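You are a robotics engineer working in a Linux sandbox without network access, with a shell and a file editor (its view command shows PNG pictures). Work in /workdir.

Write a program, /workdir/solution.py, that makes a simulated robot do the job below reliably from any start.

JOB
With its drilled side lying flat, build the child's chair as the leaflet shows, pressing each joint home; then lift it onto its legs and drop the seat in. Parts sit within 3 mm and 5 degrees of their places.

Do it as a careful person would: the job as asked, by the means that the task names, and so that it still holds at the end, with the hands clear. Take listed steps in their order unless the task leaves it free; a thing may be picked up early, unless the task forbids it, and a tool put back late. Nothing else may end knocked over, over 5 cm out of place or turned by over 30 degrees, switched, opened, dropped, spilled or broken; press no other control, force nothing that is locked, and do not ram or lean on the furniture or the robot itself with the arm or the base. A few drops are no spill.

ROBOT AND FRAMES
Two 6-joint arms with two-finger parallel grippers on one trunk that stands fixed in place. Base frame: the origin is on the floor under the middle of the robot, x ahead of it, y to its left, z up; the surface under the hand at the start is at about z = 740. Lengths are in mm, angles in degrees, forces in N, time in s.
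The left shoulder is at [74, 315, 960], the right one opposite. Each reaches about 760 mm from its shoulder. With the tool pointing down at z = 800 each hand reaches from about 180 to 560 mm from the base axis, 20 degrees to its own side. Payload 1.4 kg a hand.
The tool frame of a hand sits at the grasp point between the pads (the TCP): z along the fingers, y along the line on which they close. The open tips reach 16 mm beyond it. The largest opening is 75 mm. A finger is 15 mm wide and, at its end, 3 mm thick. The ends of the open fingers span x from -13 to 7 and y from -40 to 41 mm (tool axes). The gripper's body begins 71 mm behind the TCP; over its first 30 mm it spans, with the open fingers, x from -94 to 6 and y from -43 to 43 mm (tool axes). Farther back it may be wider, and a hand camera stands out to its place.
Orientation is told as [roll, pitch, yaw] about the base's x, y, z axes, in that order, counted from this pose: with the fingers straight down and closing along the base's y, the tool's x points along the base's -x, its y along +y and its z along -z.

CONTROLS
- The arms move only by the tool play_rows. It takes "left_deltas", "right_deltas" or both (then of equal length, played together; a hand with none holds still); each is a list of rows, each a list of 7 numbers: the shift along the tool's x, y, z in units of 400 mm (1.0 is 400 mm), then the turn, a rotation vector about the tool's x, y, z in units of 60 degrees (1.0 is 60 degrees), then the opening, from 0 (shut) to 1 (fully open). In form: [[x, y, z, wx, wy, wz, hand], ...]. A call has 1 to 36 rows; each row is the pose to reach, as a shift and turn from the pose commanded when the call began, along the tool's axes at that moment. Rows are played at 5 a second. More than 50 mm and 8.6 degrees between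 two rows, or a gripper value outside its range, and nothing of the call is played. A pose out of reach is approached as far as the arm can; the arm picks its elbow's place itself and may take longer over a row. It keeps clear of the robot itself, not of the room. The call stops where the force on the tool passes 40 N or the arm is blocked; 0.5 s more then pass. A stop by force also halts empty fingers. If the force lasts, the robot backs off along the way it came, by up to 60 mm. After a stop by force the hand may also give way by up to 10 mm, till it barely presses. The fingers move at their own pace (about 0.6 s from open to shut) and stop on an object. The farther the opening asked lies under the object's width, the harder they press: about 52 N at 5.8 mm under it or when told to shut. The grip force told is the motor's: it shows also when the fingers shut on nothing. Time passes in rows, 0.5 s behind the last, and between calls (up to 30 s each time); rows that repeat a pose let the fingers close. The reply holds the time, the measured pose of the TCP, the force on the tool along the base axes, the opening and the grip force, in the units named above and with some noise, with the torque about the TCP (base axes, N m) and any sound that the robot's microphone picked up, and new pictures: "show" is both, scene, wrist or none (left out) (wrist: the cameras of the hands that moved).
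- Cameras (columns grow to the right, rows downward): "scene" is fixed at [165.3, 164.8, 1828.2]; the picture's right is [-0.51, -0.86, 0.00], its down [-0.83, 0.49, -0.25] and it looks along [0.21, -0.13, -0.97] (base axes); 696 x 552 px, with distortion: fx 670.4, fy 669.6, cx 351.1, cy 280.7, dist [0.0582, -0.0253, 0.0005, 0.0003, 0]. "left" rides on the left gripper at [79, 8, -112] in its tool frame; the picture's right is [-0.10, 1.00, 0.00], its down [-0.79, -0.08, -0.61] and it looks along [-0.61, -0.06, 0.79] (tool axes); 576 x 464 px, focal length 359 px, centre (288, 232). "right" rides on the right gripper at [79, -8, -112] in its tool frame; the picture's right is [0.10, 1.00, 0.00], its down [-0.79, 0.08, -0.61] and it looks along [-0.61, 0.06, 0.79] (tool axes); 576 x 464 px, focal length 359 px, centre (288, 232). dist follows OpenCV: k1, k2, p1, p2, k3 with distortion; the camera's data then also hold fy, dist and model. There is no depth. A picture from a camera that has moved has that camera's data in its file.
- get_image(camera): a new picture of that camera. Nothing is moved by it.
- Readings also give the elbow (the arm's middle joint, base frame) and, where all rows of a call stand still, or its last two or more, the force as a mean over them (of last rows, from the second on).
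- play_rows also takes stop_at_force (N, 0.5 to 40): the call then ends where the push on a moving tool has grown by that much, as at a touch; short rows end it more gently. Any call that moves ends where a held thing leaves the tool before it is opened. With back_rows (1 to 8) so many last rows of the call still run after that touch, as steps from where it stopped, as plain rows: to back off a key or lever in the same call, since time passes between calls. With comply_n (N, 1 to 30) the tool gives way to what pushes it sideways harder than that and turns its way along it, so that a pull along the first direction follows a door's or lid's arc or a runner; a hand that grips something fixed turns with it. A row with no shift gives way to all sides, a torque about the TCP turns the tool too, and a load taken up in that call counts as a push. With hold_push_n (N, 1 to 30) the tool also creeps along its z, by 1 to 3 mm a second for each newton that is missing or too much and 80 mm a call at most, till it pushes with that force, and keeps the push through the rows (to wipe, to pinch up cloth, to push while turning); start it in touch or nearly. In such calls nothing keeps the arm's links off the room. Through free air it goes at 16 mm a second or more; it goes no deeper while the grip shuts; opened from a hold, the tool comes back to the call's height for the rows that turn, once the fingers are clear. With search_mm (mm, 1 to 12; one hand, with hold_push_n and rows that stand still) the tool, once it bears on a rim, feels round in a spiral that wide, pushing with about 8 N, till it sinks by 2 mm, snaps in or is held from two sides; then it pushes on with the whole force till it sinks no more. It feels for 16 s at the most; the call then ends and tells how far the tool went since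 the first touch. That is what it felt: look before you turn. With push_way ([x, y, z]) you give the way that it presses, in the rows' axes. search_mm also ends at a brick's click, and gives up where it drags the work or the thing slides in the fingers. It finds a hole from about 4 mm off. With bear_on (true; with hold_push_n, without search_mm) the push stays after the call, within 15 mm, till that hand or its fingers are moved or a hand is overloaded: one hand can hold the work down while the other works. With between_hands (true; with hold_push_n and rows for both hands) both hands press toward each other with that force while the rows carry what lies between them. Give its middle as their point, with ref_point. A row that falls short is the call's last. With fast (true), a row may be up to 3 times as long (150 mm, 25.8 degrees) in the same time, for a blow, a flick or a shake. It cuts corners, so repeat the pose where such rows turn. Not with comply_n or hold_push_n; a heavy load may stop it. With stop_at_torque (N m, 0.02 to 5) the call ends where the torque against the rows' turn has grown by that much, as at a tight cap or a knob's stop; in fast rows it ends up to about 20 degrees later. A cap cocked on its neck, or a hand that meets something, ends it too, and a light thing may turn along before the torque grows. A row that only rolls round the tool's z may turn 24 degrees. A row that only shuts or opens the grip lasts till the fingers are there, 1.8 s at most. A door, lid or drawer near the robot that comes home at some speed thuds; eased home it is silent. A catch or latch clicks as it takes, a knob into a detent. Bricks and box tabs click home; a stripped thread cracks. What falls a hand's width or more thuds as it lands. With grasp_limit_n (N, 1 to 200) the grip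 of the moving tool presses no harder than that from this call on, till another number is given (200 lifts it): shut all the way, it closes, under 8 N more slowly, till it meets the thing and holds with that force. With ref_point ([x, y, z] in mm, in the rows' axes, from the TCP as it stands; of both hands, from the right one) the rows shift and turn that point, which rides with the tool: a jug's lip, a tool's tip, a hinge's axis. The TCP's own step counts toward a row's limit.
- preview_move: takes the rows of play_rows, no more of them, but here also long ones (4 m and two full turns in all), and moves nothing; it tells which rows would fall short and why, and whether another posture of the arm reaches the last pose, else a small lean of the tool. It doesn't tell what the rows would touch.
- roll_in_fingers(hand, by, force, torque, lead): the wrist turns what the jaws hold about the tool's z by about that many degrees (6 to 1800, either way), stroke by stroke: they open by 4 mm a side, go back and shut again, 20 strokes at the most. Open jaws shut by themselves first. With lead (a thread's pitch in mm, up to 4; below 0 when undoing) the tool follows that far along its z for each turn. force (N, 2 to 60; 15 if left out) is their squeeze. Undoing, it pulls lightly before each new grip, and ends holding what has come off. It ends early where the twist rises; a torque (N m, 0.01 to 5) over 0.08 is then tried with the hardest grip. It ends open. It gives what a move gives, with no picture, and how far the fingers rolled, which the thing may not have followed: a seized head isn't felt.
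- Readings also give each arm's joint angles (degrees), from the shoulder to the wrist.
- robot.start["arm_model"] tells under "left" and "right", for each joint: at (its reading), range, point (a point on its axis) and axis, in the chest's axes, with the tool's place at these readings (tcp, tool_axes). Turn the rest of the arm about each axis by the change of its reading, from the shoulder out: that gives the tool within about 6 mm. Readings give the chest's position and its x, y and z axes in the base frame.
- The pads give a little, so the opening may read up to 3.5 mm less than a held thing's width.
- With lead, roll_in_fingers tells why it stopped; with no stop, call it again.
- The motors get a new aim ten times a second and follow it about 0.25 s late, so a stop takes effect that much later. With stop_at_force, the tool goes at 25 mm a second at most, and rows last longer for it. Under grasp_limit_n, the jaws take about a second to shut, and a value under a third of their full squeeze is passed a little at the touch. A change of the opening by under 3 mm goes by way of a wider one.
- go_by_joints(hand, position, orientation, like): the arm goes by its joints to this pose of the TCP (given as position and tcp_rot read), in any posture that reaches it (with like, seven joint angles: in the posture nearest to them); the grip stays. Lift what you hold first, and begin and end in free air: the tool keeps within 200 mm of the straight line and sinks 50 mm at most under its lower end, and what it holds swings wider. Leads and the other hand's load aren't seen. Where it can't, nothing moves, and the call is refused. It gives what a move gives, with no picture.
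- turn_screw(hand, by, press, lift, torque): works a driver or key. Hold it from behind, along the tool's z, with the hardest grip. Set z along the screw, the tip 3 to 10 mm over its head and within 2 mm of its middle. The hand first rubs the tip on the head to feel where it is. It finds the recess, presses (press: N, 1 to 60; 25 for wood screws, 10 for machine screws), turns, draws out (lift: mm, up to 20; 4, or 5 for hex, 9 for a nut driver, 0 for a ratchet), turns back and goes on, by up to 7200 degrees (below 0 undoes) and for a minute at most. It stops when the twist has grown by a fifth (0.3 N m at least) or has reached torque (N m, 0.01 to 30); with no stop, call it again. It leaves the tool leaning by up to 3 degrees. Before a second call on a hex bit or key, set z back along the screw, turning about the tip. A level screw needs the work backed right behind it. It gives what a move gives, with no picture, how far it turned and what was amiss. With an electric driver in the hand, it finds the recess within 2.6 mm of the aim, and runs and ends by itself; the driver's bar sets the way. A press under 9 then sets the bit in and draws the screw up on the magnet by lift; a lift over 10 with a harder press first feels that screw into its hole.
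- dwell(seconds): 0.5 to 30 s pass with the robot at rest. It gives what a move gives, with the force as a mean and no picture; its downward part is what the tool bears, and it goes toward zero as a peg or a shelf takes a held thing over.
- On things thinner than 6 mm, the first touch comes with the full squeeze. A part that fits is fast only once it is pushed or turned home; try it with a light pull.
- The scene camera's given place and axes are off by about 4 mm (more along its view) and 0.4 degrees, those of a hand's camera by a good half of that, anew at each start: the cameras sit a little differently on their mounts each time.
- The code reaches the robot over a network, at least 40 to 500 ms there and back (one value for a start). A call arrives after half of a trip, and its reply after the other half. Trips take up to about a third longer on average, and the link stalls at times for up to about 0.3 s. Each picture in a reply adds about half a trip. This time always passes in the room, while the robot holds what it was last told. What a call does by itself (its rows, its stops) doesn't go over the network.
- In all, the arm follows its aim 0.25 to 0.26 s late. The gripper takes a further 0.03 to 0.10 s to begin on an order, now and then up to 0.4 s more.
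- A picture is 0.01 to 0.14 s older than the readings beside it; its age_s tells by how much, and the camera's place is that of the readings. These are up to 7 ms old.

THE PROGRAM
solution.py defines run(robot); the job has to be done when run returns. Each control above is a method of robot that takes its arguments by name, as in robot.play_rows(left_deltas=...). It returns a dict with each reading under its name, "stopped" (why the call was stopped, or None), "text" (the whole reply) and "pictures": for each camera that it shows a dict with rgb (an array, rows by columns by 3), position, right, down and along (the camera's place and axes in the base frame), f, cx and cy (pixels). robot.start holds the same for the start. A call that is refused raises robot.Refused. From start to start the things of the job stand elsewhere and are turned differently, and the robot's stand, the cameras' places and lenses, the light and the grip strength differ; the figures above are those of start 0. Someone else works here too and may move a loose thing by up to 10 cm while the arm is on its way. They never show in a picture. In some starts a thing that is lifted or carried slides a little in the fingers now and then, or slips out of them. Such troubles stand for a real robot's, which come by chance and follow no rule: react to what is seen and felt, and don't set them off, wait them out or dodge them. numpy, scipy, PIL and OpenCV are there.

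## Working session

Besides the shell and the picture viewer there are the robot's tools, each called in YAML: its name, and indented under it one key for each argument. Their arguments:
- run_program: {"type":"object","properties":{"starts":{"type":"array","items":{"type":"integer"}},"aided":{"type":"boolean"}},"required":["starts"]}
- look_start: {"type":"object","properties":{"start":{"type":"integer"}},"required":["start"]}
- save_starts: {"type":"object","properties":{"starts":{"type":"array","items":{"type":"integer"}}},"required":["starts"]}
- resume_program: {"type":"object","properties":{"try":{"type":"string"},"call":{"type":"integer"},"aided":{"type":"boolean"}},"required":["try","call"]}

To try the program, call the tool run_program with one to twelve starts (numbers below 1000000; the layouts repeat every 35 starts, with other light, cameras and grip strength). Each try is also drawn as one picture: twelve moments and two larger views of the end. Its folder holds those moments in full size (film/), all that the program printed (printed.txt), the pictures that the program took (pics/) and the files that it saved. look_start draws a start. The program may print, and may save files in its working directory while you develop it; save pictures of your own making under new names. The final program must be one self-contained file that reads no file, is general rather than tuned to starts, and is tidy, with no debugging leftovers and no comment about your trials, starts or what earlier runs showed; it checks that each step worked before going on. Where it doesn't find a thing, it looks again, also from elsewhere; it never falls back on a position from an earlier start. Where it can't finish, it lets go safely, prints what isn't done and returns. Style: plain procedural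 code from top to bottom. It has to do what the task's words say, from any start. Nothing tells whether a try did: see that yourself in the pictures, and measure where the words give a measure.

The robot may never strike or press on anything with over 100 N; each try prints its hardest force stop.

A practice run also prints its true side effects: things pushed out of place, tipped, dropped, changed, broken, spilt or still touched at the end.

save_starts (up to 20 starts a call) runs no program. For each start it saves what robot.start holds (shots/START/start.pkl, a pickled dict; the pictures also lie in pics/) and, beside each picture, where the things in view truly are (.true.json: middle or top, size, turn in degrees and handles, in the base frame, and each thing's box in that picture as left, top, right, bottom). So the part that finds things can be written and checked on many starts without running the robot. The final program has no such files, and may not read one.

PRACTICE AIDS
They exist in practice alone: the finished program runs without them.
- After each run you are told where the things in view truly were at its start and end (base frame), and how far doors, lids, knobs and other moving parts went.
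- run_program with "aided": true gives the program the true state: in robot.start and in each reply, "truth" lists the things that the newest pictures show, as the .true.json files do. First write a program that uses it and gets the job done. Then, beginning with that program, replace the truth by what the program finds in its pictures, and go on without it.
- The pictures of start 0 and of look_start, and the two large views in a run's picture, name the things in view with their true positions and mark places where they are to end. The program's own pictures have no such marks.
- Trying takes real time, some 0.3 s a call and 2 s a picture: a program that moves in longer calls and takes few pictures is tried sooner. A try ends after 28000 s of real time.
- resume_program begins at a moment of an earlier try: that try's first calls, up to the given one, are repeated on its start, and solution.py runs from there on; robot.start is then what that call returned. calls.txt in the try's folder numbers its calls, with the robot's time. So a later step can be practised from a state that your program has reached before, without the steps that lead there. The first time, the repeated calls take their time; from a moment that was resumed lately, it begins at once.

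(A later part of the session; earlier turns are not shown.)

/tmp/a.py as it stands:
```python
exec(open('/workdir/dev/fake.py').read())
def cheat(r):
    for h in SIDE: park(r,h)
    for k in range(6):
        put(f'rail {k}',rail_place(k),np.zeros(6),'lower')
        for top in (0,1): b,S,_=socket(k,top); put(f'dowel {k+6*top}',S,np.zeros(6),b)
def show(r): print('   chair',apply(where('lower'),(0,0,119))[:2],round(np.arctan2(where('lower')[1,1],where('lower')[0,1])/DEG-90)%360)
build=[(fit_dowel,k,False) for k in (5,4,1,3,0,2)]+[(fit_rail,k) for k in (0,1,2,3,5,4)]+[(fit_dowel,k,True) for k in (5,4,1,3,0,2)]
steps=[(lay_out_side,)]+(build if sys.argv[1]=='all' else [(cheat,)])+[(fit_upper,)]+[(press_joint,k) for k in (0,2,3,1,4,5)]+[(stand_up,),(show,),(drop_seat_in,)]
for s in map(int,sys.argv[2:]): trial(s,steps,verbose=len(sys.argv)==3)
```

```bash
cd /workdir; cat src/g_handle.py src/i_run.py
```

```text
# ---------------------------------------------------------------- choosing a grasp

WOOD = 5.4e-6
SPARE, LEAST_SPARE = 17, 9
NO_PLAN = {"cost": np.inf}


def cheapest_first(options):
    return sorted((option for option in options if option[0] < np.inf), key=lambda option: option[0])


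def strain(hand, T, centre=None, weight=0):
    """A cost that grows as a pose, with a weight at a centre in the tool's frame, nears the end of the arm's reach."""
    q = inverse(hand, inv(THINGS[hand + " base"]["T"]) @ T) - BELIEF["mean"][ARMS[hand]["at"]][:6]
    free = leeway(q)
    if weight > 2 and free > 0:
        if overload(hand, q, centre, weight) > 1 or wrench(hand, q, centre, weight) > 200:
            return np.inf
        free = min(free, leeway(q - sag(hand, q, centre, weight)) + 2 * DEG)
    return np.inf if free < 3 * DEG else max(0, 1 - free / (25 * DEG)) ** 2


def crowding(hand, T, around, opening):
    """A cost that grows as the arm comes near the obstacles."""
    room = clearance(hand, joints_for(hand, T), around, 22, opening=opening)
    return np.inf if room < 8 else 2 * (1 - room / 22) ** 2


def exits(T):
    """Directions in which open fingers may leave a grasp: back along the tool, or more upward."""
    ways = np.array([up * UP - (1 - up) * T[:3, 2] for up in (0, 0.3, 0.6, 1)])
    return ways / np.linalg.norm(ways, axis=1)[:, None]


def way_out(hand, T, distance):
    around, options = obstacles(hand, parked=True), []
    for k, way in enumerate(exits(T)):
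        poses = [shift(*way * s) @ T for s in np.linspace(0, distance, 5)[1:]]
        costs = [min(strain(hand, P) + 4 * crowding(hand, P, around, ARMS[hand]["opening"]), 20) for P in poses]
        options.append((0.1 * k + np.mean(costs), way))
    return cheapest_first(options)[0][1]


def clear_of_arm(hand, name, T, tool):
    links = arm_shapes(hand, inverse(hand, tool), 0)[1:4]
    return gap_between(placed(links), placed([(T @ S, solids) for S, solids in cargo(name)]), 20) >= 20


def choose(hands, name, grasps, stations, rise):
    """The best way to hold a thing at each of several stations and to raise it there. A grasp is a cost,
    a tool pose in the thing's frame and a width; a station lists costs and poses that would do for the thing."""
    options, load, (centre, weight) = [], placed(cargo(name)), heft(name)
    for hand, (cost, G, width) in itertools.product(hands, grasps):
        ranked, cost = [], cost + 0.5 * JOB["setbacks"] * RANDOM.random()
        for station in stations:
            reached = []
            for c, T in cheapest_first((c + strain(hand, T @ G), T) for c, T in station):
                away = (shift(*way * 50) @ T @ G for way in exits(T @ G))
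                tools = [T @ G, shift(0, 0, rise) @ T @ G, next((P for P in away if strain(hand, P) < 1), None)]
                c += strain(hand, tools[1], apply(inv(G), centre), weight)
                reached.append((np.inf if tools[2] is None else c, T, tools))
            ranked.append(cheapest_first(reached))
            if not ranked[-1]:
                break
        else:
            if gap_between(placed([(G, LINKS[6])]), load, 8) >= 8 and gap_between(placed(fingers(G, width + SPARE)), load, 5) >= 5:
                options += [(cost + risk + sum(poses[0][0] for poses in ranked), ranked,
                             {"name": name, "hand": hand, "G": G, "width": width, "spare": spare, "poses": []})
                            for risk, spare in ((0, SPARE), (1.5, LEAST_SPARE))]
    best, around = NO_PLAN, {hand: obstacles(hand, name, parked=True) for hand in hands}
    for bound, ranked, plan in cheapest_first(options):
        for poses in ranked:
            bound -= poses[0][0]
            least, chosen = best["cost"] - bound, None
            for cost, T, tools in poses:
                for P, share in zip(tools, (1, 0.5, 0.5)):
                    if cost < least:
                        cost += share * crowding(plan["hand"], P, around[plan["hand"]], plan["width"] + plan["spare"])
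                if cost < least and clear_of_arm(plan["hand"], name, T, tools[0]):
                    least, chosen = cost, T
            if chosen is None:
                break
            bound += least
            plan["poses"].append(chosen)
        else:
            best = dict(plan, cost=bound)
    return best


def has_way(plan):
    """Whether the arm has a free way between a plan's first two stations with the thing in its hand."""
    name, hand, G = plan["name"], plan["hand"], plan["G"]
    centre, weight = heft(name)
    start, goal = (joints_for(hand, shift(0, 0, 38) @ T @ G) for T in plan["poses"][:2])
    note('way?', 'plan', hand, float(plan['cost']), G[:3, 2], G[:3, 3], start / DEG, goal / DEG)  #DEV
    return bool(find_way(hand, start, goal, obstacles(hand, name, parked=True), [(inv(G) @ S, solids) for S, solids in cargo(name)],
                         (apply(inv(G), centre), weight), plan["width"]))


def heft(carrier):
    """The centre of mass and the weight of the wood that rides on a hand or a part."""
    pieces = [(apply(T, s["middle"]), np.ptp(s["corners"], axis=0).prod() * WOOD) for T, solids in cargo(carrier) for s in solids]
    centres, weights = zip(*pieces)
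    return np.average(centres, axis=0, weights=weights), sum(weights)


def on_table(points, margin):
    ring = np.array([S[:2, 0] * margin for S in turns(8)])
    cells = np.clip((points[:, None, :2] + ring - GRID[0, 0]) / 2, 0, np.array(GRID.shape[:2]) - 1).astype(int)
    return JOB["table"][tuple(cells.T)].all()


def free_spots(name, spots, gap):
    """Those of the poses at which a thing rests safely on the table, this far from all else and with nothing over it."""
    around, load, centre = obstacles("right", name, parked=True), cargo(name), heft(name)[0]
    for T in spots:
        if on_table(apply(T, [centre]), 50) and all(
                gap_between(placed([(shift(0, 0, z) @ T @ S, s) for S, s in load]), around, gap) >= gap for z in (0, 45)):
            yield T


# ---------------------------------------------------------------- handling


def support_of(name):
    """The thing on the table that carries this one."""
    while THINGS[name]["parent"] in THINGS:
        name = THINGS[name]["parent"]
    return name


def missed(name):
    THINGS[support_of(name)]["suspect"] = True
    return Mishap(f"{name} is not where it was")


def grasp(robot, plan):
    """Takes hold of a thing as planned. Gives the hand."""
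    if plan is NO_PLAN:
        raise Mishap("no arm gets at the part")
    name, hand, G, width = (plan[key] for key in ("name", "hand", "G", "width"))
    note('plan', name, hand, float(plan["cost"]), plan["spare"], G[:3, 2], G[:3, 3], *[(joints_for(hand, T @ G) / DEG).round() for T in plan["poses"]])  #DEV
    arm = ARMS[hand]
    park(robot, PARTNER[hand])
    arm.update(opening=min(width + plan["spare"], 75), spare=plan["spare"])
    way = way_out(hand, where(name) @ G, 50)
    reply = travel(robot, hand, joints_for(hand, shift(*way * 50) @ where(name) @ G), "wrist")
    loosen(support_of(name), lying(3, 1))
    if not sees(view_in(reply, hand), name):
        raise missed(name)
    if not sees(view_in(ease(robot, hand, shift(*way * min(3 * width, 38)) @ where(name) @ G, "wrist", 0.8), hand), name):
        raise missed(name)
    note('doubt', doubt(name, hand, apply(where(name), G[:3, 3])))  #DEV
    if doubt(name, hand, apply(where(name), G[:3, 3])).max() > 2:
        track(picture(robot, "scene"))
        note('doubt2', doubt(name, hand, apply(where(name), G[:3, 3])))  #DEV
        if doubt(name, hand, apply(where(name), G[:3, 3])).max() > 2 and not JOB["setbacks"]:
            raise missed(name)
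    for _ in range(3):
        ease(robot, hand, where(name) @ G, learn=0.4)
        if not 1.2 + width / 20 < apart(where(hand), where(name) @ G)[0] < 7:
            break
    if apart(where(hand), where(name) @ G)[0] > 5:
        raise missed(name)
    set_jaws(robot, hand, 0)
    note('grasped', name, arm['gap'], truth(name))  #DEV
    if not width - 4.5 < arm["gap"] < width + 3:
        if THINGS[name]["solids"] is DOWEL and arm["gap"] < 3 and JOB["setbacks"]:
            attach(name, None)
        raise missed(name)
    arm.update({"holds": name, "width": arm["gap"], "empty bias": arm["bias"], "source": (THINGS[name]["parent"], THINGS[name]["T"])})
    attach(name, hand)
    loosen(name, spread((0.4, 1.2, 0.4), 1.5), where(hand))
    return hand


def check_hold(hand, view):
    """Feels whether the hand still holds its thing, and sees how that sits in the fingers."""
    name = ARMS[hand]["holds"]
    feel_hold(hand)
    shares = track(view)
    if shares.get(name, 1) < 0.6:
        cov = BELIEF["cov"].copy()
        loosen(name, spread((6, 0.5, 6), (2, 7, 2)), where(hand))
        if best_match(view, [name])[2].get(name, 0) > shares[name] + 0.2:
            note('SLID', name)  #DEV
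            return track(view)
        note('NOT SLID', name)  #DEV
        BELIEF["cov"] = cov
    return shares


def lift(robot, hand, height):
    """Raises what a hand holds, drawing it out first if something overhangs it."""
    name = ARMS[hand]["holds"]
    ARMS[hand]["burden"] = heft(hand)
    if name.startswith("rail"):
        draws = [shift(-s, 0, 2) for s in range(0, 80, 8)]
        clear = next(free_spots(name, [D @ where(name) for D in draws], 5), where(name))
        if apart(clear, where(name))[0] > 5:
            ease(robot, hand, clear @ inv(THINGS[name]["T"]))
    check_hold(hand, view_in(glide(robot, hand, shift(0, 0, height) @ where(hand), "wrist", 8), hand))
    note('lifted', truth(name), where(hand)[:3, 3], ARMS[hand]['force'], ARMS[hand]['burden'])  #DEV


def release(robot, hand, onto, spare=None, way=None):
    """Lets go of a thing that now rests on another, or on the table, and draws back."""
    arm = ARMS[hand]
    name, heavy = arm["holds"], arm["burden"][1] > 1.5
    attach(name, onto)
    arm.update(holds=None, burden=(np.zeros(3), 0.0), bias=arm["empty bias"])
    if heavy:
        ease(robot, hand, where(hand))
    set_jaws(robot, hand, arm["width"] + (spare or arm["spare"] + 1))
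    loosen(name, spread(1, 1))
    return draw_back(robot, hand, way)


def draw_back(robot, hand, way=None):
    way = way_out(hand, where(hand), 50) if way is None else way
    return glide(robot, hand, shift(*way * 50) @ where(hand), "wrist", 9)


def holding_at(hand, base, S):
    """The tool's pose at which what it holds has the pose S in the frame of base."""
    return where(base) @ S @ inv(THINGS[ARMS[hand]["holds"]]["T"])


def offsets(name, base, S, points):
    """How far points of a thing are from where the pose S in the frame of base has them."""
    return apply(inv(where(base)) @ where(name), points) - apply(S, points)


def watch(robot, hand, points, swerve=0.0):
    """A view of points of what a hand holds, from the other hand if that can have one."""
    points = apply(where(ARMS[hand]["holds"]), points)
    return look_at(robot, PARTNER[hand], points, 190 + np.ptp(points, axis=0).max() / 2, swerve, 35 * DEG) or picture(robot, "scene")


def bring_near(robot, hand, base, S, watched=None):
    """Carries what a hand holds to the pose S in the frame of base. Gives the camera that watches these points of it."""
    name, watcher = ARMS[hand]["holds"], None
    reply = travel(robot, hand, joints_for(hand, holding_at(hand, base, S)), "wrist")
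    loosen(name, spread((2.5, 0.3, 2.5), (0.5, 1.5, 0.5)), where(hand))
    loosen(support_of(base), lying(3, 1))
    shares = check_hold(hand, view_in(reply, hand))
    if watched is not None:
        view = watch(robot, hand, watched)
        watcher = view["camera"]
        shares.update(check_hold(hand, view))
    if shares.get(base, 1) < 0.4:
        raise missed(base)
    return watcher


def line_up(robot, hand, base, S, tips, watcher, axes=(0, 1)):
    """Moves what a hand holds till its points tips are seen where the pose S has them, along these axes of base."""
    name = ARMS[hand]["holds"]
    for k in range(5):
        check_hold(hand, view_in(ease(robot, hand, holding_at(hand, base, S), "wrist", 0.7), hand))
        if watcher:
            check_hold(hand, picture(robot, watcher))
        note('look', offsets(name, base, S, tips).ravel(), doubt(name, base, apply(where(name), tips[0])), truth(name), truth(base))  #DEV
        if np.linalg.norm(offsets(name, base, S, tips)[:, axes], axis=1).max() < 0.9 + 0.15 * k:
            return


def mate(robot, hand, base, S, tips, depth, watched=None):
    """Lowers what a hand holds to the pose S in the frame of base. Its points tips engage this far above that."""
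    def sink(height):
        ease(robot, hand, holding_at(hand, base, shift(0, 0, height) @ S), pace=5)
        note('entered', offsets(name, base, S, tips).ravel(), truth(name))  #DEV
        return offsets(name, base, S, tips)[:, 2].mean()

    def astray():
        """Whether it has gone down beside its dowel."""
        if np.linalg.norm(offsets(name, base, S, tips)[:, :2].mean(0)) > 3.5:
            loosen(support_of(base), lying(3, 1))
            check_hold(hand, picture(robot, watcher))
            note('ASTRAY?', offsets(name, base, S, tips).ravel())  #DEV
        return np.linalg.norm(offsets(name, base, S, tips)[:, :2].mean(0)) > 8

    name = ARMS[hand]["holds"]
    watcher = bring_near(robot, hand, base, shift(0, 0, depth + 22) @ S, watched)
    for attempt in range(4):
        if attempt:
            glide(robot, hand, holding_at(hand, base, shift(0, 0, depth + 10) @ S))
            loosen(name, spread((2.5, 0.3, 2.5), (0.5, 1.5, 0.5)), where(hand))
            loosen(support_of(base), lying(3, 1))
            view = watch(robot, hand, tips if watched is None else watched, (0, 0.6, -0.6)[attempt - 1])
            watcher = view["camera"]
            check_hold(hand, view)
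        line_up(robot, hand, base, shift(0, 0, depth + 5) @ S, tips, watcher)
        left = sink(depth - 10)
        if left > depth - 3:
            note('STIR')  #DEV
            touching = holding_at(hand, base, shift(0, 0, min(left, depth + 3) - 1.5) @ S)
            stir(robot, hand, touching, apply(where(name), tips).mean(0), 4.5)
            left = sink(depth - 10)
        for height in (-2, -5):
            if 2 < left < depth - 1.5:
                left = sink(max(height, left - 18))
        if left < depth - 9 and (watched is None or not astray()):
            return
    raise Mishap(f"{name} does not go home")


def snap_home(robot, hand, point, forces):
    """Presses harder and harder till a joint is heard to snap."""
    for force in forces:
        if not HEARD:
            press(robot, hand, point, force)
    return bool(HEARD)


def set_down(robot, hand, T):
    """Lays what a hand holds on the table at the pose T."""
    name = ARMS[hand]["holds"]
    reply = travel(robot, hand, joints_for(hand, holding_at(hand, None, shift(0, 0, 38) @ T)), "wrist")
    loosen(name, spread((2.5, 0.3, 2.5), 2), where(hand))
    check_hold(hand, view_in(reply, hand))
    note('hover', untwist(inv(T) @ where(name)) / spread(1, 1), truth(name))  #DEV
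    ease(robot, hand, holding_at(hand, None, shift(0, 0, 20) @ T), learn=0.7)
    ease(robot, hand, holding_at(hand, None, T))
    note('down', untwist(inv(T) @ where(name)) / spread(1, 1), truth(name))  #DEV
    if np.dot(apart(where(name), T), (1, 150)) > 35:
        raise Mishap(f"{name} does not come down on the table")
    reply = release(robot, hand, None)
    put(name, T, lying(4, 2))
    if not sees(view_in(reply, hand), name):
        raise missed(name)


def carry(robot, plan):
    """Takes a thing from its plan's second station to the first, on the table."""
    hand = grasp(robot, plan)
    lift(robot, hand, 40)
    set_down(robot, hand, plan["poses"][0])


def lay_handier(robot, name, spots, plan_laying, plan_from, gain=0.8):
    """Lays a thing at the one of these spots from which it is best taken further, if that is enough of a gain."""
    layings = (plan_laying(name, spot) for spot in spots)
    layings = list(itertools.islice((plan for plan in layings if plan is not NO_PLAN), 50))
    least = min((plan["cost"] for plan in layings), default=0)
    then = plan_from([(0.5 * (plan["cost"] - least), plan["poses"][0]) for plan in layings])
    if then["cost"] < plan_from([(0, where(name))])["cost"] - gain:
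        carry(robot, min(layings, key=lambda plan: apart(plan["poses"][0], then["poses"][1])[0]))


# ---------------------------------------------------------------- the whole job


def reachable(hand, poses):
    """The first of these poses to which a hand can take what it holds."""
    around = obstacles(hand, parked=True)
    for T in poses:
        tools = [holding_at(hand, None, shift(0, 0, z) @ T) for z in (0, 45)]
        if all(strain(hand, P) < 1 and crowding(hand, P, around, ARMS[hand]["gap"] + SPARE) < np.inf for P in tools):
            return T
    raise Mishap(f"the {hand} hand finds no place for what it holds")


def put_back(robot, hand):
    """Returns what a hand holds to where it came from, or lays it near there."""
    name, (base, S) = ARMS[hand]["holds"], ARMS[hand]["source"]
    if apart(where(name), where(base) @ S)[0] < 15:
        release(robot, hand, base)
        return
    glide(robot, hand, shift(0, 0, 35) @ where(hand), pace=8)
    park(robot, PARTNER[hand])
    if base is None:
        spots = (shift(x, y, 0) @ pose(rot(2, yaw) @ S[:3, :3], S[:3, 3])
                 for x, y, yaw in RANDOM.normal(size=(600, 3)) * np.linspace((10, 10, 0.1), (200, 200, 2), 600))
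        set_down(robot, hand, S if name == "seat" else reachable(hand, itertools.chain([S], free_spots(name, spots, 15))))
        return
    if THINGS[name]["solids"] is DOWEL:
        S = inv(where(base)) @ reachable(hand, (where(base) @ S @ turn for turn in turns(24)))
    mate(robot, hand, base, S, [(0, 0, -20)], 26 if base.startswith("rail") else 16)
    release(robot, hand, base)


def empty_hand(robot, hand):
    """Puts back what a hand still holds, or notes that it is gone, and gets the fingers clear."""
    arm = ARMS[hand]
    if has_lost(hand):
        attach(arm["holds"], None)
        THINGS[arm["holds"]]["lost"] = True
        arm.update(holds=None, burden=(np.zeros(3), 0.0))
    if arm["holds"]:
        put_back(robot, hand)
    arm["bias"] = np.zeros(6)
    if clearance(hand, arm["q"], obstacles(hand), 18) < 18:
        if arm["opening"] == 0:
            set_jaws(robot, hand, arm["gap"] + 12)
        draw_back(robot, hand)


def persist(robot, step, *arguments):
    """Does a step; where it goes amiss, takes stock and tries again. Tells whether it got done."""
    note('STEP', step.__name__, arguments)  #DEV
    for JOB["setbacks"] in range(6):
        try:
            if JOB["setbacks"]:
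                for hand in SIDE:
                    empty_hand(robot, hand)
            if JOB["setbacks"] or any(thing["suspect"] for thing in THINGS.values()):
                note('REVIEW', [n for n in THINGS if THINGS[n]["suspect"]])  #DEV
                review(robot)
            step(robot, *arguments)
            checkpoint(step.__name__)  #DEV
            return True
        except (Mishap, robot.Refused) as trouble:
            print(f"Setback: {trouble}.")
            note('SETBACK', step.__name__, arguments, trouble); checkpoint('setback')  #DEV
    return False


def stand_back(robot):
    """Puts down what the hands still hold and takes them out of the way."""
    for move, hand in itertools.product((empty_hand, empty_hand, park), SIDE):
        try:
            move(robot, hand)
        except (Mishap, robot.Refused) as trouble:
            print(f"While standing back: {trouble}.")


def run(robot):
    stages = [("lay out the drilled side", lay_out_side, [()]),
              ("put six dowels in it", fit_dowel, [(k, False) for k in (5, 4, 1, 3, 0, 2)]),
              ("press on the seat rails", fit_rail, [(0,), (1,)]),
              ("press on the stretchers", fit_rail, [(2,), (3,)]),
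              ("press on the back rails", fit_rail, [(5,), (4,)]),
              ("put six dowels in the rails", fit_dowel, [(k, True) for k in (5, 4, 1, 3, 0, 2)]),
              ("put on the second side", fit_upper, [()]),
              ("press its joints home", press_joints, [()]),
              ("lift the chair onto its legs", stand_up, [()]),
              ("drop the seat in", drop_seat_in, [()])]
    try:
        survey(robot)
    except (Mishap, robot.Refused) as trouble:
        print(f"Not done: the whole job ({trouble}).")
        return
    try:
        while stages and all(persist(robot, stages[0][1], *arguments) for arguments in stages[0][2]):
            stages.pop(0)
    finally:
        stand_back(robot)
    print("Not done: " + "; ".join(words for words, _, _ in stages) + "." if stages else "The chair stands, with its seat in.")
```

```bash
cd /workdir; cat src/h_build.py
```

```text
# ---------------------------------------------------------------- the drilled side


def frame_grasps():
    """Grasps from above, across the pale rail or a leg of a side frame, about where it balances."""
    spots = [(abs(y + 23) / 30, (-28, y, 1), np.pi / 2, 36) for y in (-38, -23, -8)] + [(0.5, (-64, y, 1), 0, 28) for y in (-96, 96)]
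    return [(cost + abs(lean) / 150, tool_pose(point, yaw + flip, lean * DEG) @ shift(0, 0, -10), width)
            for cost, point, yaw, width in spots for flip in (0, np.pi) for lean in range(-50, 51, 10)]


def awkwardness(T):
    """Nothing if the arms reach all joints of a side frame at this pose."""
    far = np.linalg.norm((apply(T, (*HOLES[5], 0)) - shoulder("right"))[:2])
    near = max(380, JOB["edge"] + 140)
    return max(0, far - 555) / 30 + max(0, near - T[0, 3]) / 12 + max(0, T[0, 3] - 430) / 20 + max(0, abs(heading(T)) / DEG - 8) / 6


def lay_out_side(robot):
    """Brings the drilled side, feet first, to where the arms reach all its holes."""
    while awkwardness(where("lower")) > 0.5:
        now = where("lower")
        spots = [pose(rot(2, yaw * DEG), (x, now[1, 3] + y, TABLE + 9))
                 for x in range(380, 441, 12) for y in range(-48, 49, 8) for yaw in (0, 3, -3, 7, -7, 12, -12, 18, -18, 25, -25)]
        spots = list(free_spots("lower", [T for T in spots if awkwardness(T) < awkwardness(now) - 0.4], 9))
        station = [(awkwardness(T) + abs(heading(T)) + cost, T)
                   for cost, some in ((0, free_spots("lower", spots, 20)), (0.4, spots)) for T in some]
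        plan = choose(SIDE, "lower", frame_grasps(), [station, [(0, now)]], 40)
        if plan is NO_PLAN:
            return
        carry(robot, plan)


# ---------------------------------------------------------------- dowels


def rail_place(k):
    return shift(*HOLES[k], 119)


def socket(k, top):
    """The part that has a hole, a dowel's pose in it, and its depth."""
    return (f"rail {k}", shift(0, 0, 104), 26) if top else ("lower", shift(*HOLES[k], 15), 14)


def dowel_in(hole):
    base, S, _ = hole
    return next((name for name in bodies() if THINGS[name]["solids"] is DOWEL and THINGS[name]["parent"] == base
                 and apart(THINGS[name]["T"], S)[0] < 20), None)


def dowel_grasps(source):
    """Grasps near the top of a dowel, and the poses that it may be taken to have. Of a lying one, x points down."""
    if source[2, 2] > 0.7:
        return ([(abs(lean - 25) / 60, tool_pose((0, 0, 18), 0, lean * DEG) @ shift(0, 0, -8), 8) for lean in range(-5, 66, 10)],
                [source @ S for S in turns(24)])
    tools = [tool_pose((0, 0, 0), 0, lean * DEG) for lean in range(45, 96, 10)]
    level = pose(rot(2, np.arctan2(source[1, 2], source[0, 2])) @ rot(1, np.pi / 2), source[:3, 3])
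    return [(0, shift(*(2.5, 0, 12) - apply(G, (7, 0, 16))) @ G, 8) for G in tools], [level, level @ pose(rot(0, np.pi))]


def plan_dowel(name, source, hole):
    grasps, sources = dowel_grasps(source)
    plans = []
    for hand in SIDE:
        stations = [[(0.3 * abs(wrapped(heading(T) - bearing(hand, T[:3, 3]))) * T[2, 2], T) for T in poses]
                    for poses in (sources, [where(hole[0]) @ hole[1] @ S for S in turns(24)])]
        plans.append(choose([hand], name, grasps, stations, 48))
    return min(plans, key=lambda plan: plan["cost"])


def move_dowel(robot, name, hole):
    base, _, depth = hole
    plan = plan_dowel(name, where(name), hole)
    if plan is NO_PLAN:
        raise Mishap(f"no arm can take {name} to its hole")
    relabel(name, inv(where(name)) @ plan["poses"][0])
    S = inv(where(base)) @ plan["poses"][1]
    hand = grasp(robot, plan)
    lift(robot, hand, 45)
    mate(robot, hand, base, S, [(0, 0, -20)], depth)
    press(robot, hand, where(name)[:3, 3], 8)
    reply = release(robot, hand, base)
    put(name, S, spread(0.3, 0.5), base)
    loosen("lower", lying(2.5, 0.8))
    share = track(view_in(reply, hand)).get(name, 1)
    note('placed', share, truth(name), truth('lower'))  #DEV
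    if share < 0.3 and track(look_from_above(robot, where(name)[:3, 3], 200, 0.6)).get(name, 1) < 0.3:
        attach(name, None)
        raise missed(name)


def fit_dowel(robot, k, top):
    """Puts a dowel in a hole; one that no arm can take there goes by way of another hole."""
    hole = socket(k, top)
    if dowel_in(hole):
        return
    spare = [name for name in bodies() if THINGS[name]["solids"] is DOWEL and THINGS[name]["parent"] in ("tray", None)]
    if not spare:
        raise Mishap("a dowel is missing")
    name = min(spare, key=lambda name: (THINGS[name]["parent"] == "tray", where(name)[0, 3] + where(name)[1, 3] / 10))
    direct = plan_dowel(name, where(name), hole)["cost"]
    if direct > 1.8:
        stops = [socket(j, top) for j in range(6) if j != k and not dowel_in(socket(j, top))]
        relays = cheapest_first((max(plan_dowel(name, where(name), stop)["cost"],
                                     plan_dowel(name, where(stop[0]) @ stop[1], hole)["cost"]), stop) for stop in stops)
        if relays and relays[0][0] < direct - 0.6:
            move_dowel(robot, name, relays[0][1])
    move_dowel(robot, name, hole)


# ---------------------------------------------------------------- rails


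def rail_grasps(name, heights, leans):
    """Grasps across a lying rail. The leans are those of the tool once the rail stands."""
    half = THINGS[name]["solids"][0]["corners"].max(0)
    flat = int(abs(where(name)[2, 1]) > 0.7)
    return [(abs(z) / 400, turns(4)[flat] @ tool_pose((min(0, half[flat] - 20), 0, z), 0, lean * DEG, roll), 2 * half[1 - flat])
            for z in heights for lean in leans for roll in (0, np.pi)]


def either_way(T, cost=0.0):
    return [(cost, T @ S) for S in turns(2)]


def plan_squaring(k, T):
    grasps = [(abs(lean) / 100 + 0.1 * (n % 2), tool_pose((0, 0, 102), n * np.pi / 2, lean * DEG), (18, RAIL_WIDTHS[k])[n % 2])
              for n in range(4) for lean in range(-60, 71, 10)]
    ends = [(0.2 * apart(end, T)[1], end) for _, end in either_way(where("lower") @ rail_place(k))]
    return choose(SIDE, f"rail {k}", grasps, [[(0, T)], ends], 0)


def plan_standing(k, sources):
    grasps = rail_grasps(f"rail {k}", (-60, -30, 0, 30, 60, 90), range(35, 116, 10))
    stands = [where("lower") @ rail_place(k) @ S for S in turns(24)[:12]]
    stands = either_way(stands[0]) + cheapest_first(option for T in stands[1:] for option in either_way(T, 0.7 + plan_squaring(k, T)["cost"]))
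    return choose(SIDE, f"rail {k}", grasps, [stands, [option for cost, T in sources for option in either_way(T, cost)]], 50)


def plan_rail_laying(name, spot):
    grasps = [(cost, S @ G, width) for cost, G, width in rail_grasps(name, (-90, -50, 0, 50, 90), range(60, 121, 15)) for S in turns(2)
              if (where(name) @ S)[2, :3] @ G[:3, 2] < 0]
    return choose(SIDE, name, grasps, [[(0, spot)], [(0, where(name))]], 40)


def slip_on_dowel(robot, hand, S):
    mate(robot, hand, "lower", shift(0, 0, 7) @ S, [(0, 0, -110)], 19, [(0, 0, z) for z in (-130, -114)])


def leave_rail(robot, hand, k):
    """Lets go of a rail on its dowel. Till it has snapped home it may lean and turn."""
    name, reply = f"rail {k}", release(robot, hand, "lower")
    put(name, rail_place(k) @ pose(rot(2, heading(THINGS[name]["T"]))), spread((0.5, 0.5, 0.4), (0.15, 0.15, 3)), "lower")
    THINGS[name]["fast"] = bool(HEARD)
    if not HEARD:
        loosen(name, spread(0.7, 3.5), where(name) @ shift(0, 0, -110))
    loosen("lower", lying(2.5, 0.8))
    seen = sees(view_in(reply, hand), name)
    note('left', HEARD, untwist(inv(rail_place(k)) @ THINGS[name]["T"]) / spread(1, 1), truth(name), truth('lower'))  #DEV
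    if not seen:
        raise missed(name)


def askew(name):
    return abs(wrapped(heading(inv(where("lower")) @ where(name)), np.pi))


def shift_rail(robot, k, gap, gain):
    name = f"rail {k}"
    now = where(name)
    spots = (pose(rot(2, yaw) @ now[:3, :3], (x, y, now[2, 3]))
             for x, y, yaw in RANDOM.uniform((250, -600, -np.pi), (650, 400, np.pi), (6000, 3)))
    lay_handier(robot, name, free_spots(name, spots, gap), plan_rail_laying, lambda sources: plan_standing(k, sources), gain)


def stand_rail(robot, k):
    """Stands a rail on its dowel. If it is in line it is pressed home, else let go of before it can snap."""
    name = f"rail {k}"
    plan = plan_standing(k, [(0, where(name))])
    if plan["cost"] > 3.3:
        shift_rail(robot, k, 18, 0.8)
        plan = plan_standing(k, [(0, where(name))])
    if plan is NO_PLAN:
        beside = cheapest_first((apart(where(f"rail {j}"), where(name))[0], j) for j in range(6)
                                if j != k and not rides_on(f"rail {j}", "lower"))
        if beside and JOB["setbacks"]:
            shift_rail(robot, beside[0][1], 35, -np.inf)
        raise Mishap(f"no arm can take {name} to its dowel")
    relabel(name, inv(where(name)) @ plan["poses"][1])
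    S = inv(where("lower")) @ plan["poses"][0]
    hand = grasp(robot, plan)
    lift(robot, hand, 50)
    HEARD.clear()
    slip_on_dowel(robot, hand, S)
    if askew(name) < 2 * DEG:
        ease(robot, hand, holding_at(hand, "lower", S), pace=5)
        snap_home(robot, hand, where(name)[:3, 3], (8, 13))
    leave_rail(robot, hand, k)


def square_rail(robot, k):
    """Takes a standing rail by its top, turns it in line with the leg and presses it home.
    One that has given trouble is first lifted off and put on its dowel anew."""
    name = f"rail {k}"
    plan, back = plan_squaring(k, where(name)), inv(where("lower"))
    loosen(name, spread(0, (1.5, 1.5, 1)) * (2 if JOB["setbacks"] else 1), where(name) @ shift(0, 0, -110))
    HEARD.clear()
    hand = grasp(robot, plan)
    S = back @ plan["poses"][1]
    ARMS[hand]["burden"] = heft(hand)
    glide(robot, hand, shift(0, 0, 5) @ where(hand))
    if THINGS[name]["presses"]:
        loosen(name, spread(0.5, 2.5), where(hand))
        glide(robot, hand, shift(0, 0, 35) @ where(hand))
        slip_on_dowel(robot, hand, S)
    for _ in range(3):
        if not HEARD:
            reply = ease(robot, hand, holding_at(hand, "lower", shift(0, 0, 6) @ S), "wrist", pace=10)
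            loosen("lower", lying(1.5, 0.5))
            check_hold(hand, view_in(reply, hand))
            note('twisted', untwist(inv(where("lower") @ S) @ where(name)) / spread(1, 1), truth(name), truth('lower'))  #DEV
            if askew(name) < 1.5 * DEG:
                ease(robot, hand, holding_at(hand, "lower", S), pace=5)
                snap_home(robot, hand, where(name)[:3, 3], (12, 20))
                break
    THINGS[name]["presses"] += 1
    leave_rail(robot, hand, k)


def in_place(name, S):
    distance, angle = apart(where(name), where("lower") @ S)
    return distance < 1.8 and angle < 2.5 * DEG


def fit_rail(robot, k):
    """A rail counts as home if it was heard to snap, or if it stands true after being pressed twice."""
    def home():
        return rail["fast"] or rail["presses"] > 1 and any(in_place(f"rail {k}", S) for _, S in either_way(rail_place(k)))

    rail = THINGS[f"rail {k}"]
    if rail["parent"] != "lower":
        rail.update(fast=False, presses=0)
        stand_rail(robot, k)
    if not home():
        square_rail(robot, k)
    if not home():
        raise Mishap(f"rail {k} does not snap home")


# ---------------------------------------------------------------- the second side

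UPPER_PLACE = shift(0, 0, 238)


def plan_upper(sources):
    return choose(SIDE, "upper", frame_grasps(), [[(0, where("lower") @ UPPER_PLACE)], sources], 36)


def plan_frame_laying(name, spot):
    return choose(SIDE, name, frame_grasps(), [[(0, spot)], [(0, where(name))]], 40)


def fit_upper(robot):
    now = where("upper")
    if THINGS["upper"]["parent"] == "lower":
        return
    if plan_upper([(0, now)])["cost"] > 3:
        spots = (shift(x, y, 0) @ now @ pose(rot(2, yaw)) for x, y, yaw in RANDOM.normal(size=(4000, 3)) * (80, 80, 0.5))
        lay_handier(robot, "upper", free_spots("upper", spots, 15), plan_frame_laying, plan_upper)
    hand = grasp(robot, plan_upper([(0, where("upper"))]))
    lift(robot, hand, 50)
    checkpoint('upper held')  #DEV
    HEARD.clear()
    mate(robot, hand, "lower", shift(0, 0, 1) @ UPPER_PLACE, np.c_[HOLES, np.full(6, -9)][[2, 3, 5]], 13, np.c_[HOLES, np.full(6, -25)])
    checkpoint('upper on')  #DEV
    snap_home(robot, hand, where(hand)[:3, 3], (12, 20))
    reply = release(robot, hand, "lower")
    put("upper", UPPER_PLACE, spread((0.5, 0.5, 3), (1, 1, 0.2)), "lower")
    loosen("lower", lying(2.5, 0.8))
    track(view_in(reply, hand))
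    note('upper', HEARD, untwist(inv(UPPER_PLACE) @ THINGS["upper"]["T"]) / spread(1, 1), truth("upper"), truth('lower'))  #DEV


def press_joint(robot, k):
    """Presses the second side down on a rail with shut fingertips."""
    def tips(yaw, lean, height):
        return tool_pose(apply(where("upper"), (*HOLES[k], 9 + height)), yaw, lean) @ shift(-7, 0, -16)

    options = []
    for hand in SIDE:
        around, ahead = obstacles(hand, parked=True), bearing(hand, tips(0, 0, 0)[:3, 3])
        for swerve, lean in itertools.product(np.arange(-30, 31, 15) * DEG, np.arange(5, 66, 10) * DEG):
            T = tips(ahead + swerve, lean, 30)
            options.append((abs(swerve) + abs(lean - 0.25) + strain(hand, T) + crowding(hand, T, around, 0), hand, ahead + swerve, lean))
    if not cheapest_first(options):
        raise Mishap(f"no arm reaches joint {k}")
    _, hand, yaw, lean = cheapest_first(options)[0]
    note('plan', 'joint', hand, float(_), lean / DEG)  #DEV
    park(robot, PARTNER[hand])
    ARMS[hand]["opening"] = 0
    reply = travel(robot, hand, joints_for(hand, tips(yaw, lean, 30)), "wrist")
    loosen("lower", lying(2, 0.6))
    track(view_in(reply, hand))
    ease(robot, hand, tips(yaw, lean, 0))
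    press(robot, hand, apply(where("upper"), (*HOLES[k], 9)), min(24, 12 / np.sin(lean)))
    glide(robot, hand, tips(yaw, lean, 35))
    note('joint', k, HEARD, truth("upper"))  #DEV


def press_joints(robot):
    for k in (0, 2, 3, 1, 4, 5):
        press_joint(robot, k)
    loosen("upper", spread((0, 0, 0.5), (0.15, 0.15, 0)))
    track(look_from_above(robot, apply(where("upper"), (*HOLES[1], 0)), 280))
    note('pressed', untwist(inv(UPPER_PLACE) @ THINGS["upper"]["T"]) / spread(1, 1))  #DEV
    if not in_place("upper", UPPER_PLACE):
        loosen("upper", spread((0, 0, 3), (1, 1, 0)))
        raise Mishap("the second side does not sit home")


# ---------------------------------------------------------------- standing the chair up, and its seat

SEAT_PLACE = pose(np.array([[0, 0, 1], [-1, 0, 0], [0, -1, 0]]), (-1, 2, 119))
SEAT_CORNERS = np.array([(112, 108, -4), (112, -108, -4), (-78, 0, -4)])
SKEW = 5 * DEG
FEET = np.array(list(itertools.product([-200], (-110, 110), (-9, 247))))


def seat_grasps():
    """Grasps of the seat's front edge that point about at its middle."""
    return [(abs(y) / 300 + abs(swerve), tool_pose((-103, y, -4.5), np.arctan2(-y, 103) + swerve, np.pi / 2, roll), 9)
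            for y in (-70, -35, 0, 35, 70) for swerve in (-0.2, 0, 0.2) for roll in (-np.pi / 2, np.pi / 2)]


def seat_tilts():
    """A wrist that cannot lie level takes the seat at a slant; the seat then tips to suit the fingers."""
    return [(dip / 30, where("seat") @ pose(rot(1, dip * DEG), (-103, 0, -4.5)) @ shift(103, 0, 4.5)) for dip in range(0, 25, 6)]


def seat_effort(holds, around, T):
    """The cost of bringing the seat to the chair at the pose T, in the best of these holds."""
    far, near = (T @ seat_at(20, out) for out in (70, 0))
    options = cheapest_first((cost + sum(strain(hand, S @ G, inv(G)[:3, 3], 3) for S in (far, near)), hand, G) for cost, hand, G in holds)
    return min((cost + crowding(hand, far @ G, around[hand], 26) for cost, hand, G in options[:2]), default=np.inf)


def chair_grasps():
    """Grasps of a side frame's own seat rail, from outside or from the seat's side, in line with the centre of mass.
    A rail between the frames is no handle: the chair's weight can turn it on its dowels."""
    grasps = [(abs(lean) / 100, S @ tool_pose((0, 0, 0), yaw, lean * DEG), 36) for yaw in (-np.pi / 2, np.pi / 2)
              for S in (shift(-28, -34, 238), pose(rot(0, np.pi), (-28, -34, 0))) for lean in range(-40, 41, 8)]
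    return grasps + [(0.5, pose(rot(1, np.pi / 2), (-26, -26, z)) @ tool_pose((0, 0, 0), -np.pi / 2, lean * DEG), 15)
                     for z in (0.5, 238.5) for lean in (32, 36)]


def plan_chair_move(ends, sources):
    """The best plan for the chair in which the arm also has a free way."""
    grasps = chair_grasps()
    for _ in range(6):
        plan = choose(SIDE, "lower", grasps, [ends, sources], 30)
        if plan is NO_PLAN or has_way(plan):
            return plan
        grasps = [option for option in grasps if option[1] is not plan["G"]]
    return NO_PLAN


def plan_chair_laying(name, spot):
    return choose(SIDE, name, chair_grasps(), [[(0, spot)], [(0, where(name))]], 30)


def stand_up(robot):
    """Lifts the chair onto its legs, then turns it till a hand can bring the seat."""
    plans = (choose([hand], "seat", [option], [seat_tilts()], 60) for hand in SIDE for option in seat_grasps())
    holds = cheapest_first((plan["cost"], plan["hand"], plan["G"]) for plan in plans if plan is not NO_PLAN)[:12]
    spots = (pose(rot(2, yaw * DEG) @ rot(1, -np.pi / 2), (x, y, TABLE + 200)) @ shift(0, 0, -119)
             for x in range(300, 740, 30) for y in range(-520, 401, 40) for yaw in range(0, 360, 15))
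    spots = [T for T in free_spots("lower", spots, 30) if on_table(apply(T, FEET), 30)]
    around = {hand: obstacles(hand, "lower", parked=True) for hand in SIDE}
    good = cheapest_first((seat_effort(holds, around, T), T) for T in spots)[:30]
    if not good:
        raise Mishap("there is no place for the chair to which an arm can bring the seat")

    def rating(T):
        return min(seat_effort(holds, around, T), good[0][0] + 1.5 + min(np.dot(apart(T, spot), (0.002, 0.8)) for _, spot in good))

    station = [(rating(T), T) for T in spots]
    if where("lower")[2, 0] < 0.9:
        spots = (pose(rot(2, yaw), (x, y, TABLE + 9)) for x, y, yaw in RANDOM.uniform((250, -400, -np.pi), (600, 400, np.pi), (6000, 3)))
        lay_handier(robot, "lower", free_spots("lower", spots, 20), plan_chair_laying, lambda sources: plan_chair_move(station, sources))
        carry(robot, plan_chair_move(station, [(0, where("lower"))]))
        checkpoint('chair stands')  #DEV
    for _ in range(3):
        note('chair', apply(where("lower"), (0, 0, 119))[:2], np.arctan2(*where("lower")[1::-1, 1]) / DEG // 1, rating(where("lower")))  #DEV
        limit = rating(where("lower")) - 1
        plan = plan_chair_move([option for option in station if option[0] < limit], [(0, where("lower"))])
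        if plan is NO_PLAN:
            return
        carry(robot, plan)
        checkpoint('chair set down')  #DEV


def seat_at(up, out, lead=1, side=0, skew=0):
    """The seat's pose in the chair, raised and drawn forward. Of the two corners that pass between the back legs,
    lead names one; side shifts the seat that way, and a skew holds the other corner back."""
    x, y, _ = SEAT_CORNERS[0]
    return shift(up, out, 0) @ SEAT_PLACE @ pose(rot(2, -lead * skew), (x, lead * (y + side), 0)) @ shift(-x, -lead * y, 0)


def seat_height():
    """How far the seat's highest cleat is above its place. One that rests on a rail is 14 mm above."""
    return offsets("seat", "lower", SEAT_PLACE, np.vstack([s["corners"] for s in SEAT[2:]]))[:, 0].max()


def take_seat(robot):
    """Lifts the seat from its stand, or draws it off the chair. Gives the hand."""
    plan = choose(SIDE, "seat", seat_grasps(), [seat_tilts()] + [[(0, where("lower") @ seat_at(24, out))] for out in (0, 30)], 20)
    if plan is NO_PLAN:
        raise Mishap("no arm can take the seat to the chair")
    tilt, on_chair = inv(where("seat")) @ plan["poses"][0], rides_on("seat", "lower")
    hand = grasp(robot, dict(plan, G=tilt @ plan["G"]))
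    put("seat", inv(plan["G"]), np.zeros(6), hand)
    loosen("seat", spread((2.5, 0.5, 2.5), 2), where(hand))
    lift(robot, hand, 16 if on_chair else 50 + 200 * tilt[0, 2])
    if on_chair:
        ARMS[hand]["source"] = None, where("seat stand")
        draw_seat_out(robot, hand)
    return hand


def draw_seat_out(robot, hand):
    for out in (8 + offsets("seat", "lower", SEAT_PLACE, SEAT_CORNERS)[:, 1].max(), 48):
        ease(robot, hand, holding_at(hand, "lower", seat_at(26, out)))


def thread_seat(robot, hand, watcher, lead):
    """Takes the seat's back between the back legs, one corner after the other. Tells whether both got in."""
    line_up(robot, hand, "lower", seat_at(26, 36, lead, -5, SKEW), SEAT_CORNERS[:2], watcher, [2])
    checkpoint('seat lined up')  #DEV
    for side, skew in ((-5, SKEW), (2, SKEW), (2, 0)):
        reply = ease(robot, hand, holding_at(hand, "lower", seat_at(25, 17, lead, side, skew)), "none" if skew else "wrist", pace=4)
    loosen("lower", lying(5, 2))
    loosen("seat", spread((1, 0.3, 1), (0.5, 1.5, 0.5)), where(hand))
    seen = check_hold(hand, picture(robot, watcher)).get("lower", 1) > 0.5
    check_hold(hand, view_in(reply, hand))
    note('threaded', seen, offsets("seat", "lower", SEAT_PLACE, SEAT_CORNERS).ravel(), truth("seat"), truth("lower"))  #DEV
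    return seen and offsets("seat", "lower", SEAT_PLACE, SEAT_CORNERS[:2])[:, 1].max() < 24.5


def sink_seat(robot, hand, watcher):
    """Lowers the seat till the cleats under it are between the rails. Tells whether they are."""
    line_up(robot, hand, "lower", seat_at(21, 4), SEAT_CORNERS, watcher, [2])
    for radius in (0, 3, 6):
        if radius:
            stir(robot, hand, holding_at(hand, "lower", seat_at(8, 3)), where(hand)[:3, 3], radius)
        check_hold(hand, view_in(ease(robot, hand, holding_at(hand, "lower", seat_at(3, 3)), "wrist", pace=4), hand))
        note('seat down', seat_height(), offsets("seat", "lower", SEAT_PLACE, SEAT_CORNERS).ravel(), truth("seat"))  #DEV
        if seat_height() < 11.5:
            return True
    return False


def lower_seat(robot):
    """Slides the seat's notches round the back legs and lowers it onto the rails."""
    hand = take_seat(robot)
    lead = min((1, -1), key=lambda lead: strain(hand, holding_at(hand, "lower", seat_at(25, 30, lead, 0, SKEW))))
    watcher = bring_near(robot, hand, "lower", seat_at(45, 65), SEAT_CORNERS + 10 * UP)
    for swerve in (0.6, -0.6, None):
        if thread_seat(robot, hand, watcher, lead) and sink_seat(robot, hand, watcher):
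            break
        draw_seat_out(robot, hand)
        if swerve is None:
            raise Mishap("the seat does not go in")
        loosen("lower", lying(5, 2))
        view = watch(robot, hand, SEAT_CORNERS + 10 * UP, swerve)
        watcher, lead = view["camera"], -lead
        if check_hold(hand, view).get("lower", 1) < 0.5:
            raise missed("lower")
    checkpoint('seat down')  #DEV
    reply = release(robot, hand, "lower", 8, where("lower")[:3, 1])
    put("seat", seat_at(0, 4), spread((4, 4, 3), 1), "lower")
    loosen("lower", lying(3, 1))
    track(picture(robot, watcher))
    track(view_in(reply, hand))
    note('seat left', untwist(inv(SEAT_PLACE) @ THINGS["seat"]["T"]) / spread(1, 1), truth("seat"), truth("lower"))  #DEV


def push_seat_home(robot):
    """The fingers draw the seat forward as they leave; their tips push it back against the legs."""
    def tips(out):
        reach = max(G[0, :3] @ (x, 0, 16) for x in (-4, 7))
        return where("lower") @ SEAT_PLACE @ shift(-9 - reach - out, 0, 1) @ G

    plan = choose(SIDE, "seat", seat_grasps(), [[(0, where("lower") @ seat_at(0, 40))]], 0)
    if plan is NO_PLAN:
        raise Mishap("no arm can push the seat home")
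    hand, G = plan["hand"], plan["G"]
    ARMS[hand]["opening"] = 4
    track(view_in(travel(robot, hand, joints_for(hand, tips(28)), "wrist"), hand))
    ease(robot, hand, tips(-6), pace=4)
    reply = glide(robot, hand, tips(30), "wrist")
    put("seat", seat_at(THINGS["seat"]["T"][0, 3] - SEAT_PLACE[0, 3], 1), spread(3, 1), "lower")
    loosen("lower", lying(3, 1))
    track(view_in(reply, hand))


def drop_seat_in(robot):
    if not rides_on("seat", "lower") or seat_height() > 6 or JOB["setbacks"] > 2:
        lower_seat(robot)
    for swerve in (0, 0.6, -0.6):
        if seat_height() < 6:
            push_seat_home(robot)
        loosen("seat", spread(5, 1.5))
        share = track(look_from_above(robot, where("seat")[:3, 3], 280, swerve)).get("seat", 0)
        track(picture(robot, "scene"))
        note('seat pushed', share, untwist(inv(SEAT_PLACE) @ THINGS["seat"]["T"]) / spread(1, 1), truth("seat"), truth("lower"))  #DEV
        if share > 0.7 and in_place("seat", SEAT_PLACE):
            return
    raise Mishap("the seat does not lie in its place")
```

```bash
cd /workdir; ls dev runs | tr '\n' ' '; echo; cat dev/trace.py; cat dev/sum.sh; cat /tmp/all.sh; head -50 dev/e13.py
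```

```text
dev: a.py all.sh c1.py calls.py dims.py e1.py e10.py e11.py e12.py e13.py e2.py e3.py e4.py e5.py e6.py e7.py e8.py e9.py eb.py f1.py f2.py f2b.py f3.py f4.py fake.py final.sh full.py g1.py h1.py k0.py kin.py l1.py l2.py layouts.py mk.sh mont.py obs0.pkl obs1.pkl obs2.pkl off.py pic.py r1.py r2.py sim.py slides.py sub.py sum.sh t1.py t2.py t3.py t4.py trace.py vis0.py  runs: 003_start0 004_start0 004_start5 005_start0 006_start0 007_start0 008_start0 009_start0 009_start11 009_start15 009_start16 009_start21 009_start24 009_start27 009_start3 009_start30 009_start31 009_start4 009_start8 010_start0 010_start21 010_start27 010_start31 011_start0 012_start0 013_start0 014_start0 015_start0 016_start0 017_start0 018_start0 019_start0 019_start16 019_start24 019_start5 020_start0 020_start12 020_start24 020_start7 021_start1 021_start16 021_start3 021_start32 022_start0 022_start16 022_start32 022_start7 023_start0 024_start37 024_start41 024_start43 024_start46 024_start48 024_start50 024_start52 024_start55 025_start36 025_start37 025_start38 025_start39 025_start40 025_start41 025_start44 025_start45 025_start46 025_start47 025_start50 025_start55 026_start36 026_start37 026_start38 026_start39 026_start40 026_start41 026_start44 026_start46 026_start50 026_start55 
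import pickle as _pk, time as _time
DEV={'n':0,'log':[],'draw':True,'out':None,'t':0}
np.set_printoptions(precision=2,suppress=True,linewidth=220)
def note(*a):
    if DEV['out'] is None: DEV['out']=open('notes.txt','w',buffering=1)
    print(f"[{DEV['t']:.0f}s c{len(DEV['log'])}]",*[(round(float(x),2) if isinstance(x,(float,np.floating)) else x) for x in a],file=DEV['out'])
def trace_view(view,shares):
    DEV['n']+=1
    note('  view',DEV['n'],view['camera'],len(shares),' '.join(f'{k}:{v:.2f}' for k,v in shares.items() if (v<.7 and THINGS[k]['parent']!='tray') or THINGS[k]['parent'] in ARMS))
    if not DEV['draw']: return
    names=[n for n in bodies() if THINGS[n]['solids'][0]['colour']!=OTHER]
    im=cv2.resize((255*(view['rgb']/255)**.7).astype('u1'),None,fx=1.5,fy=1.5,interpolation=cv2.INTER_CUBIC)[...,::-1].copy()
    if names:
        l=outline(view,names)
        if len(l['X']):
            t,g=find_edges(view,l['pixels'],l['normals'],l['kind'],3)
            for p,ok in zip(l['pixels'],g&(abs(t)<1.5)): cv2.circle(im,tuple(int(x) for x in (((p+.5)*1.5-.5)*16)),14,(0,255,0) if ok else (0,0,255),-1,cv2.LINE_AA,4)
    cv2.imwrite(f"v{DEV['n']:03d}_{view['camera']}.jpg",im,[cv2.IMWRITE_JPEG_QUALITY,85])
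def dump_state():
    return _pk.dumps(({k:{a:b for a,b in v.items() if a!='solids'} for k,v in THINGS.items()},{k:solid_key(v['solids']) for k,v in THINGS.items()},ARMS,LENSES,BELIEF,globals().get('JOB')))
def _named(): return dict(FRAME=FRAME,DOWEL=DOWEL,TRAY=TRAY,SEAT=SEAT,TRUNK=TRUNK,SEAT_STAND=SEAT_STAND,**{f'R{w}':v for w,v in RAILS.items()})
def solid_key(s):
    for k,v in _named().items():
        if s is v: return k
    return s
def load_state(b):
    t,s,a,l,be,j=_pk.loads(b); THINGS.clear(); THINGS.update(t); ARMS.update({h:dict({'adrift':False,'spare':17},**v) for h,v in a.items()}); LENSES.update(l); BELIEF.update(be)
    if j is not None: JOB.update(j)
    for k in t: THINGS[k]['solids']=_named()[s[k]] if isinstance(s[k],str) else s[k]
def checkpoint(tag=''):
    note('CHECKPOINT',tag); open(f"state{len(DEV['log']):04d}.pkl",'wb').write(dump_state())
class Logged:
    def __init__(s,r): s.r=r; s.start=r.start; s.Refused=r.Refused
    def __getattr__(s,k):
        def f(**kw):
            r=getattr(s.r,k)(**kw); DEV['t']=r.get('time',DEV['t']); DEV['log'].append((k,kw,{a:b for a,b in r.items() if a!='pictures'}))
            if r.get('truth'): DEV['truth']=r['truth']
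            ex=[l for l in r['text'].split('\n') if not l.startswith(('time','left_','right_','chest','left joints','right joints','stops so far'))]
            if ex and k!='get_image': note('   >>',' | '.join(ex))
            return r
        return f
def truth(name):
    T=where(name); key={'dowel':'dowel','lower':'left side','upper':'right side','seat':'drop-in','tray':'zzz'}.get(name.split()[0]) or {36:'pine',18:'thin',48:'wide'}[RAIL_WIDTHS[int(name[-1])]]
    c=[t for t in DEV.get('truth',[]) if key in t['name']]
    if not c: return '|-'
    t=min(c,key=lambda t:np.linalg.norm(t['centre']-T[:3,3]))
    if np.linalg.norm(t['centre']-T[:3,3])>30 and ' ' in name: return '|-'
    return f"|{name} T{[int(x) for x in t['centre']]} y{t['yaw']:.0f} t{t['tilt']} d{(T[:3,3]-t['centre']).round(1)}"
def resume(robot,path):
    load_state(open('/workdir/runs/'+path,'rb').read()); take_readings(robot.start)
#!/bin/bash
for d in /workdir/runs/$1_*; do echo "== $(basename $d)"; grep -E "STIR|SLID|SETBACK|ASTRAY|Trace|Error|>> stop|thud|found again|seat pushed|pressed|wall|REVIEW \['" $d/notes.txt | cut -c1-${2:-170}; done
#!/bin/bash
# all.sh mode layouts...
m=$1; shift; a=(); b=(); i=0; for s in "$@"; do if ((i%2)); then b+=($s); else a+=($s); fi; i=$((i+1)); done
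python3 /tmp/a.py $m ${a[@]} > /tmp/o1.txt 2>&1 & python3 /tmp/a.py $m ${b[@]} > /tmp/o2.txt 2>&1; wait; cat /tmp/o1.txt /tmp/o2.txt | sed -E 's/ j[LR]0\.[0-9]//g'
def main(robot):
    import glob
    p=np.r_[robot.start['left_position'],robot.start['right_position']]; best=[]
    for R,n in RESUMES:
        r=_pk.load(open(f'/workdir/runs/{R}/log.pkl','rb'))[1][n-1][2]
        best.append((np.abs(p-np.array(list(r['left_position'])+list(r['right_position']))).max(),R,n))
    _,R,n=min(best); note('resuming',R,n,_)
    resume(robot,f'{R}/state{n:04d}.pkl')
    for s in [(stand_up,),(drop_seat_in,)]:
        note('STEP',s[0].__name__,s[1:])
        JOB['setbacks']=0
        s[0](robot)
        checkpoint(s[0].__name__)
    for h in SIDE: park(robot,h)
    track(picture(robot,'scene'))
RESUMES=[('022_start0',472),('022_start7',504)]
```

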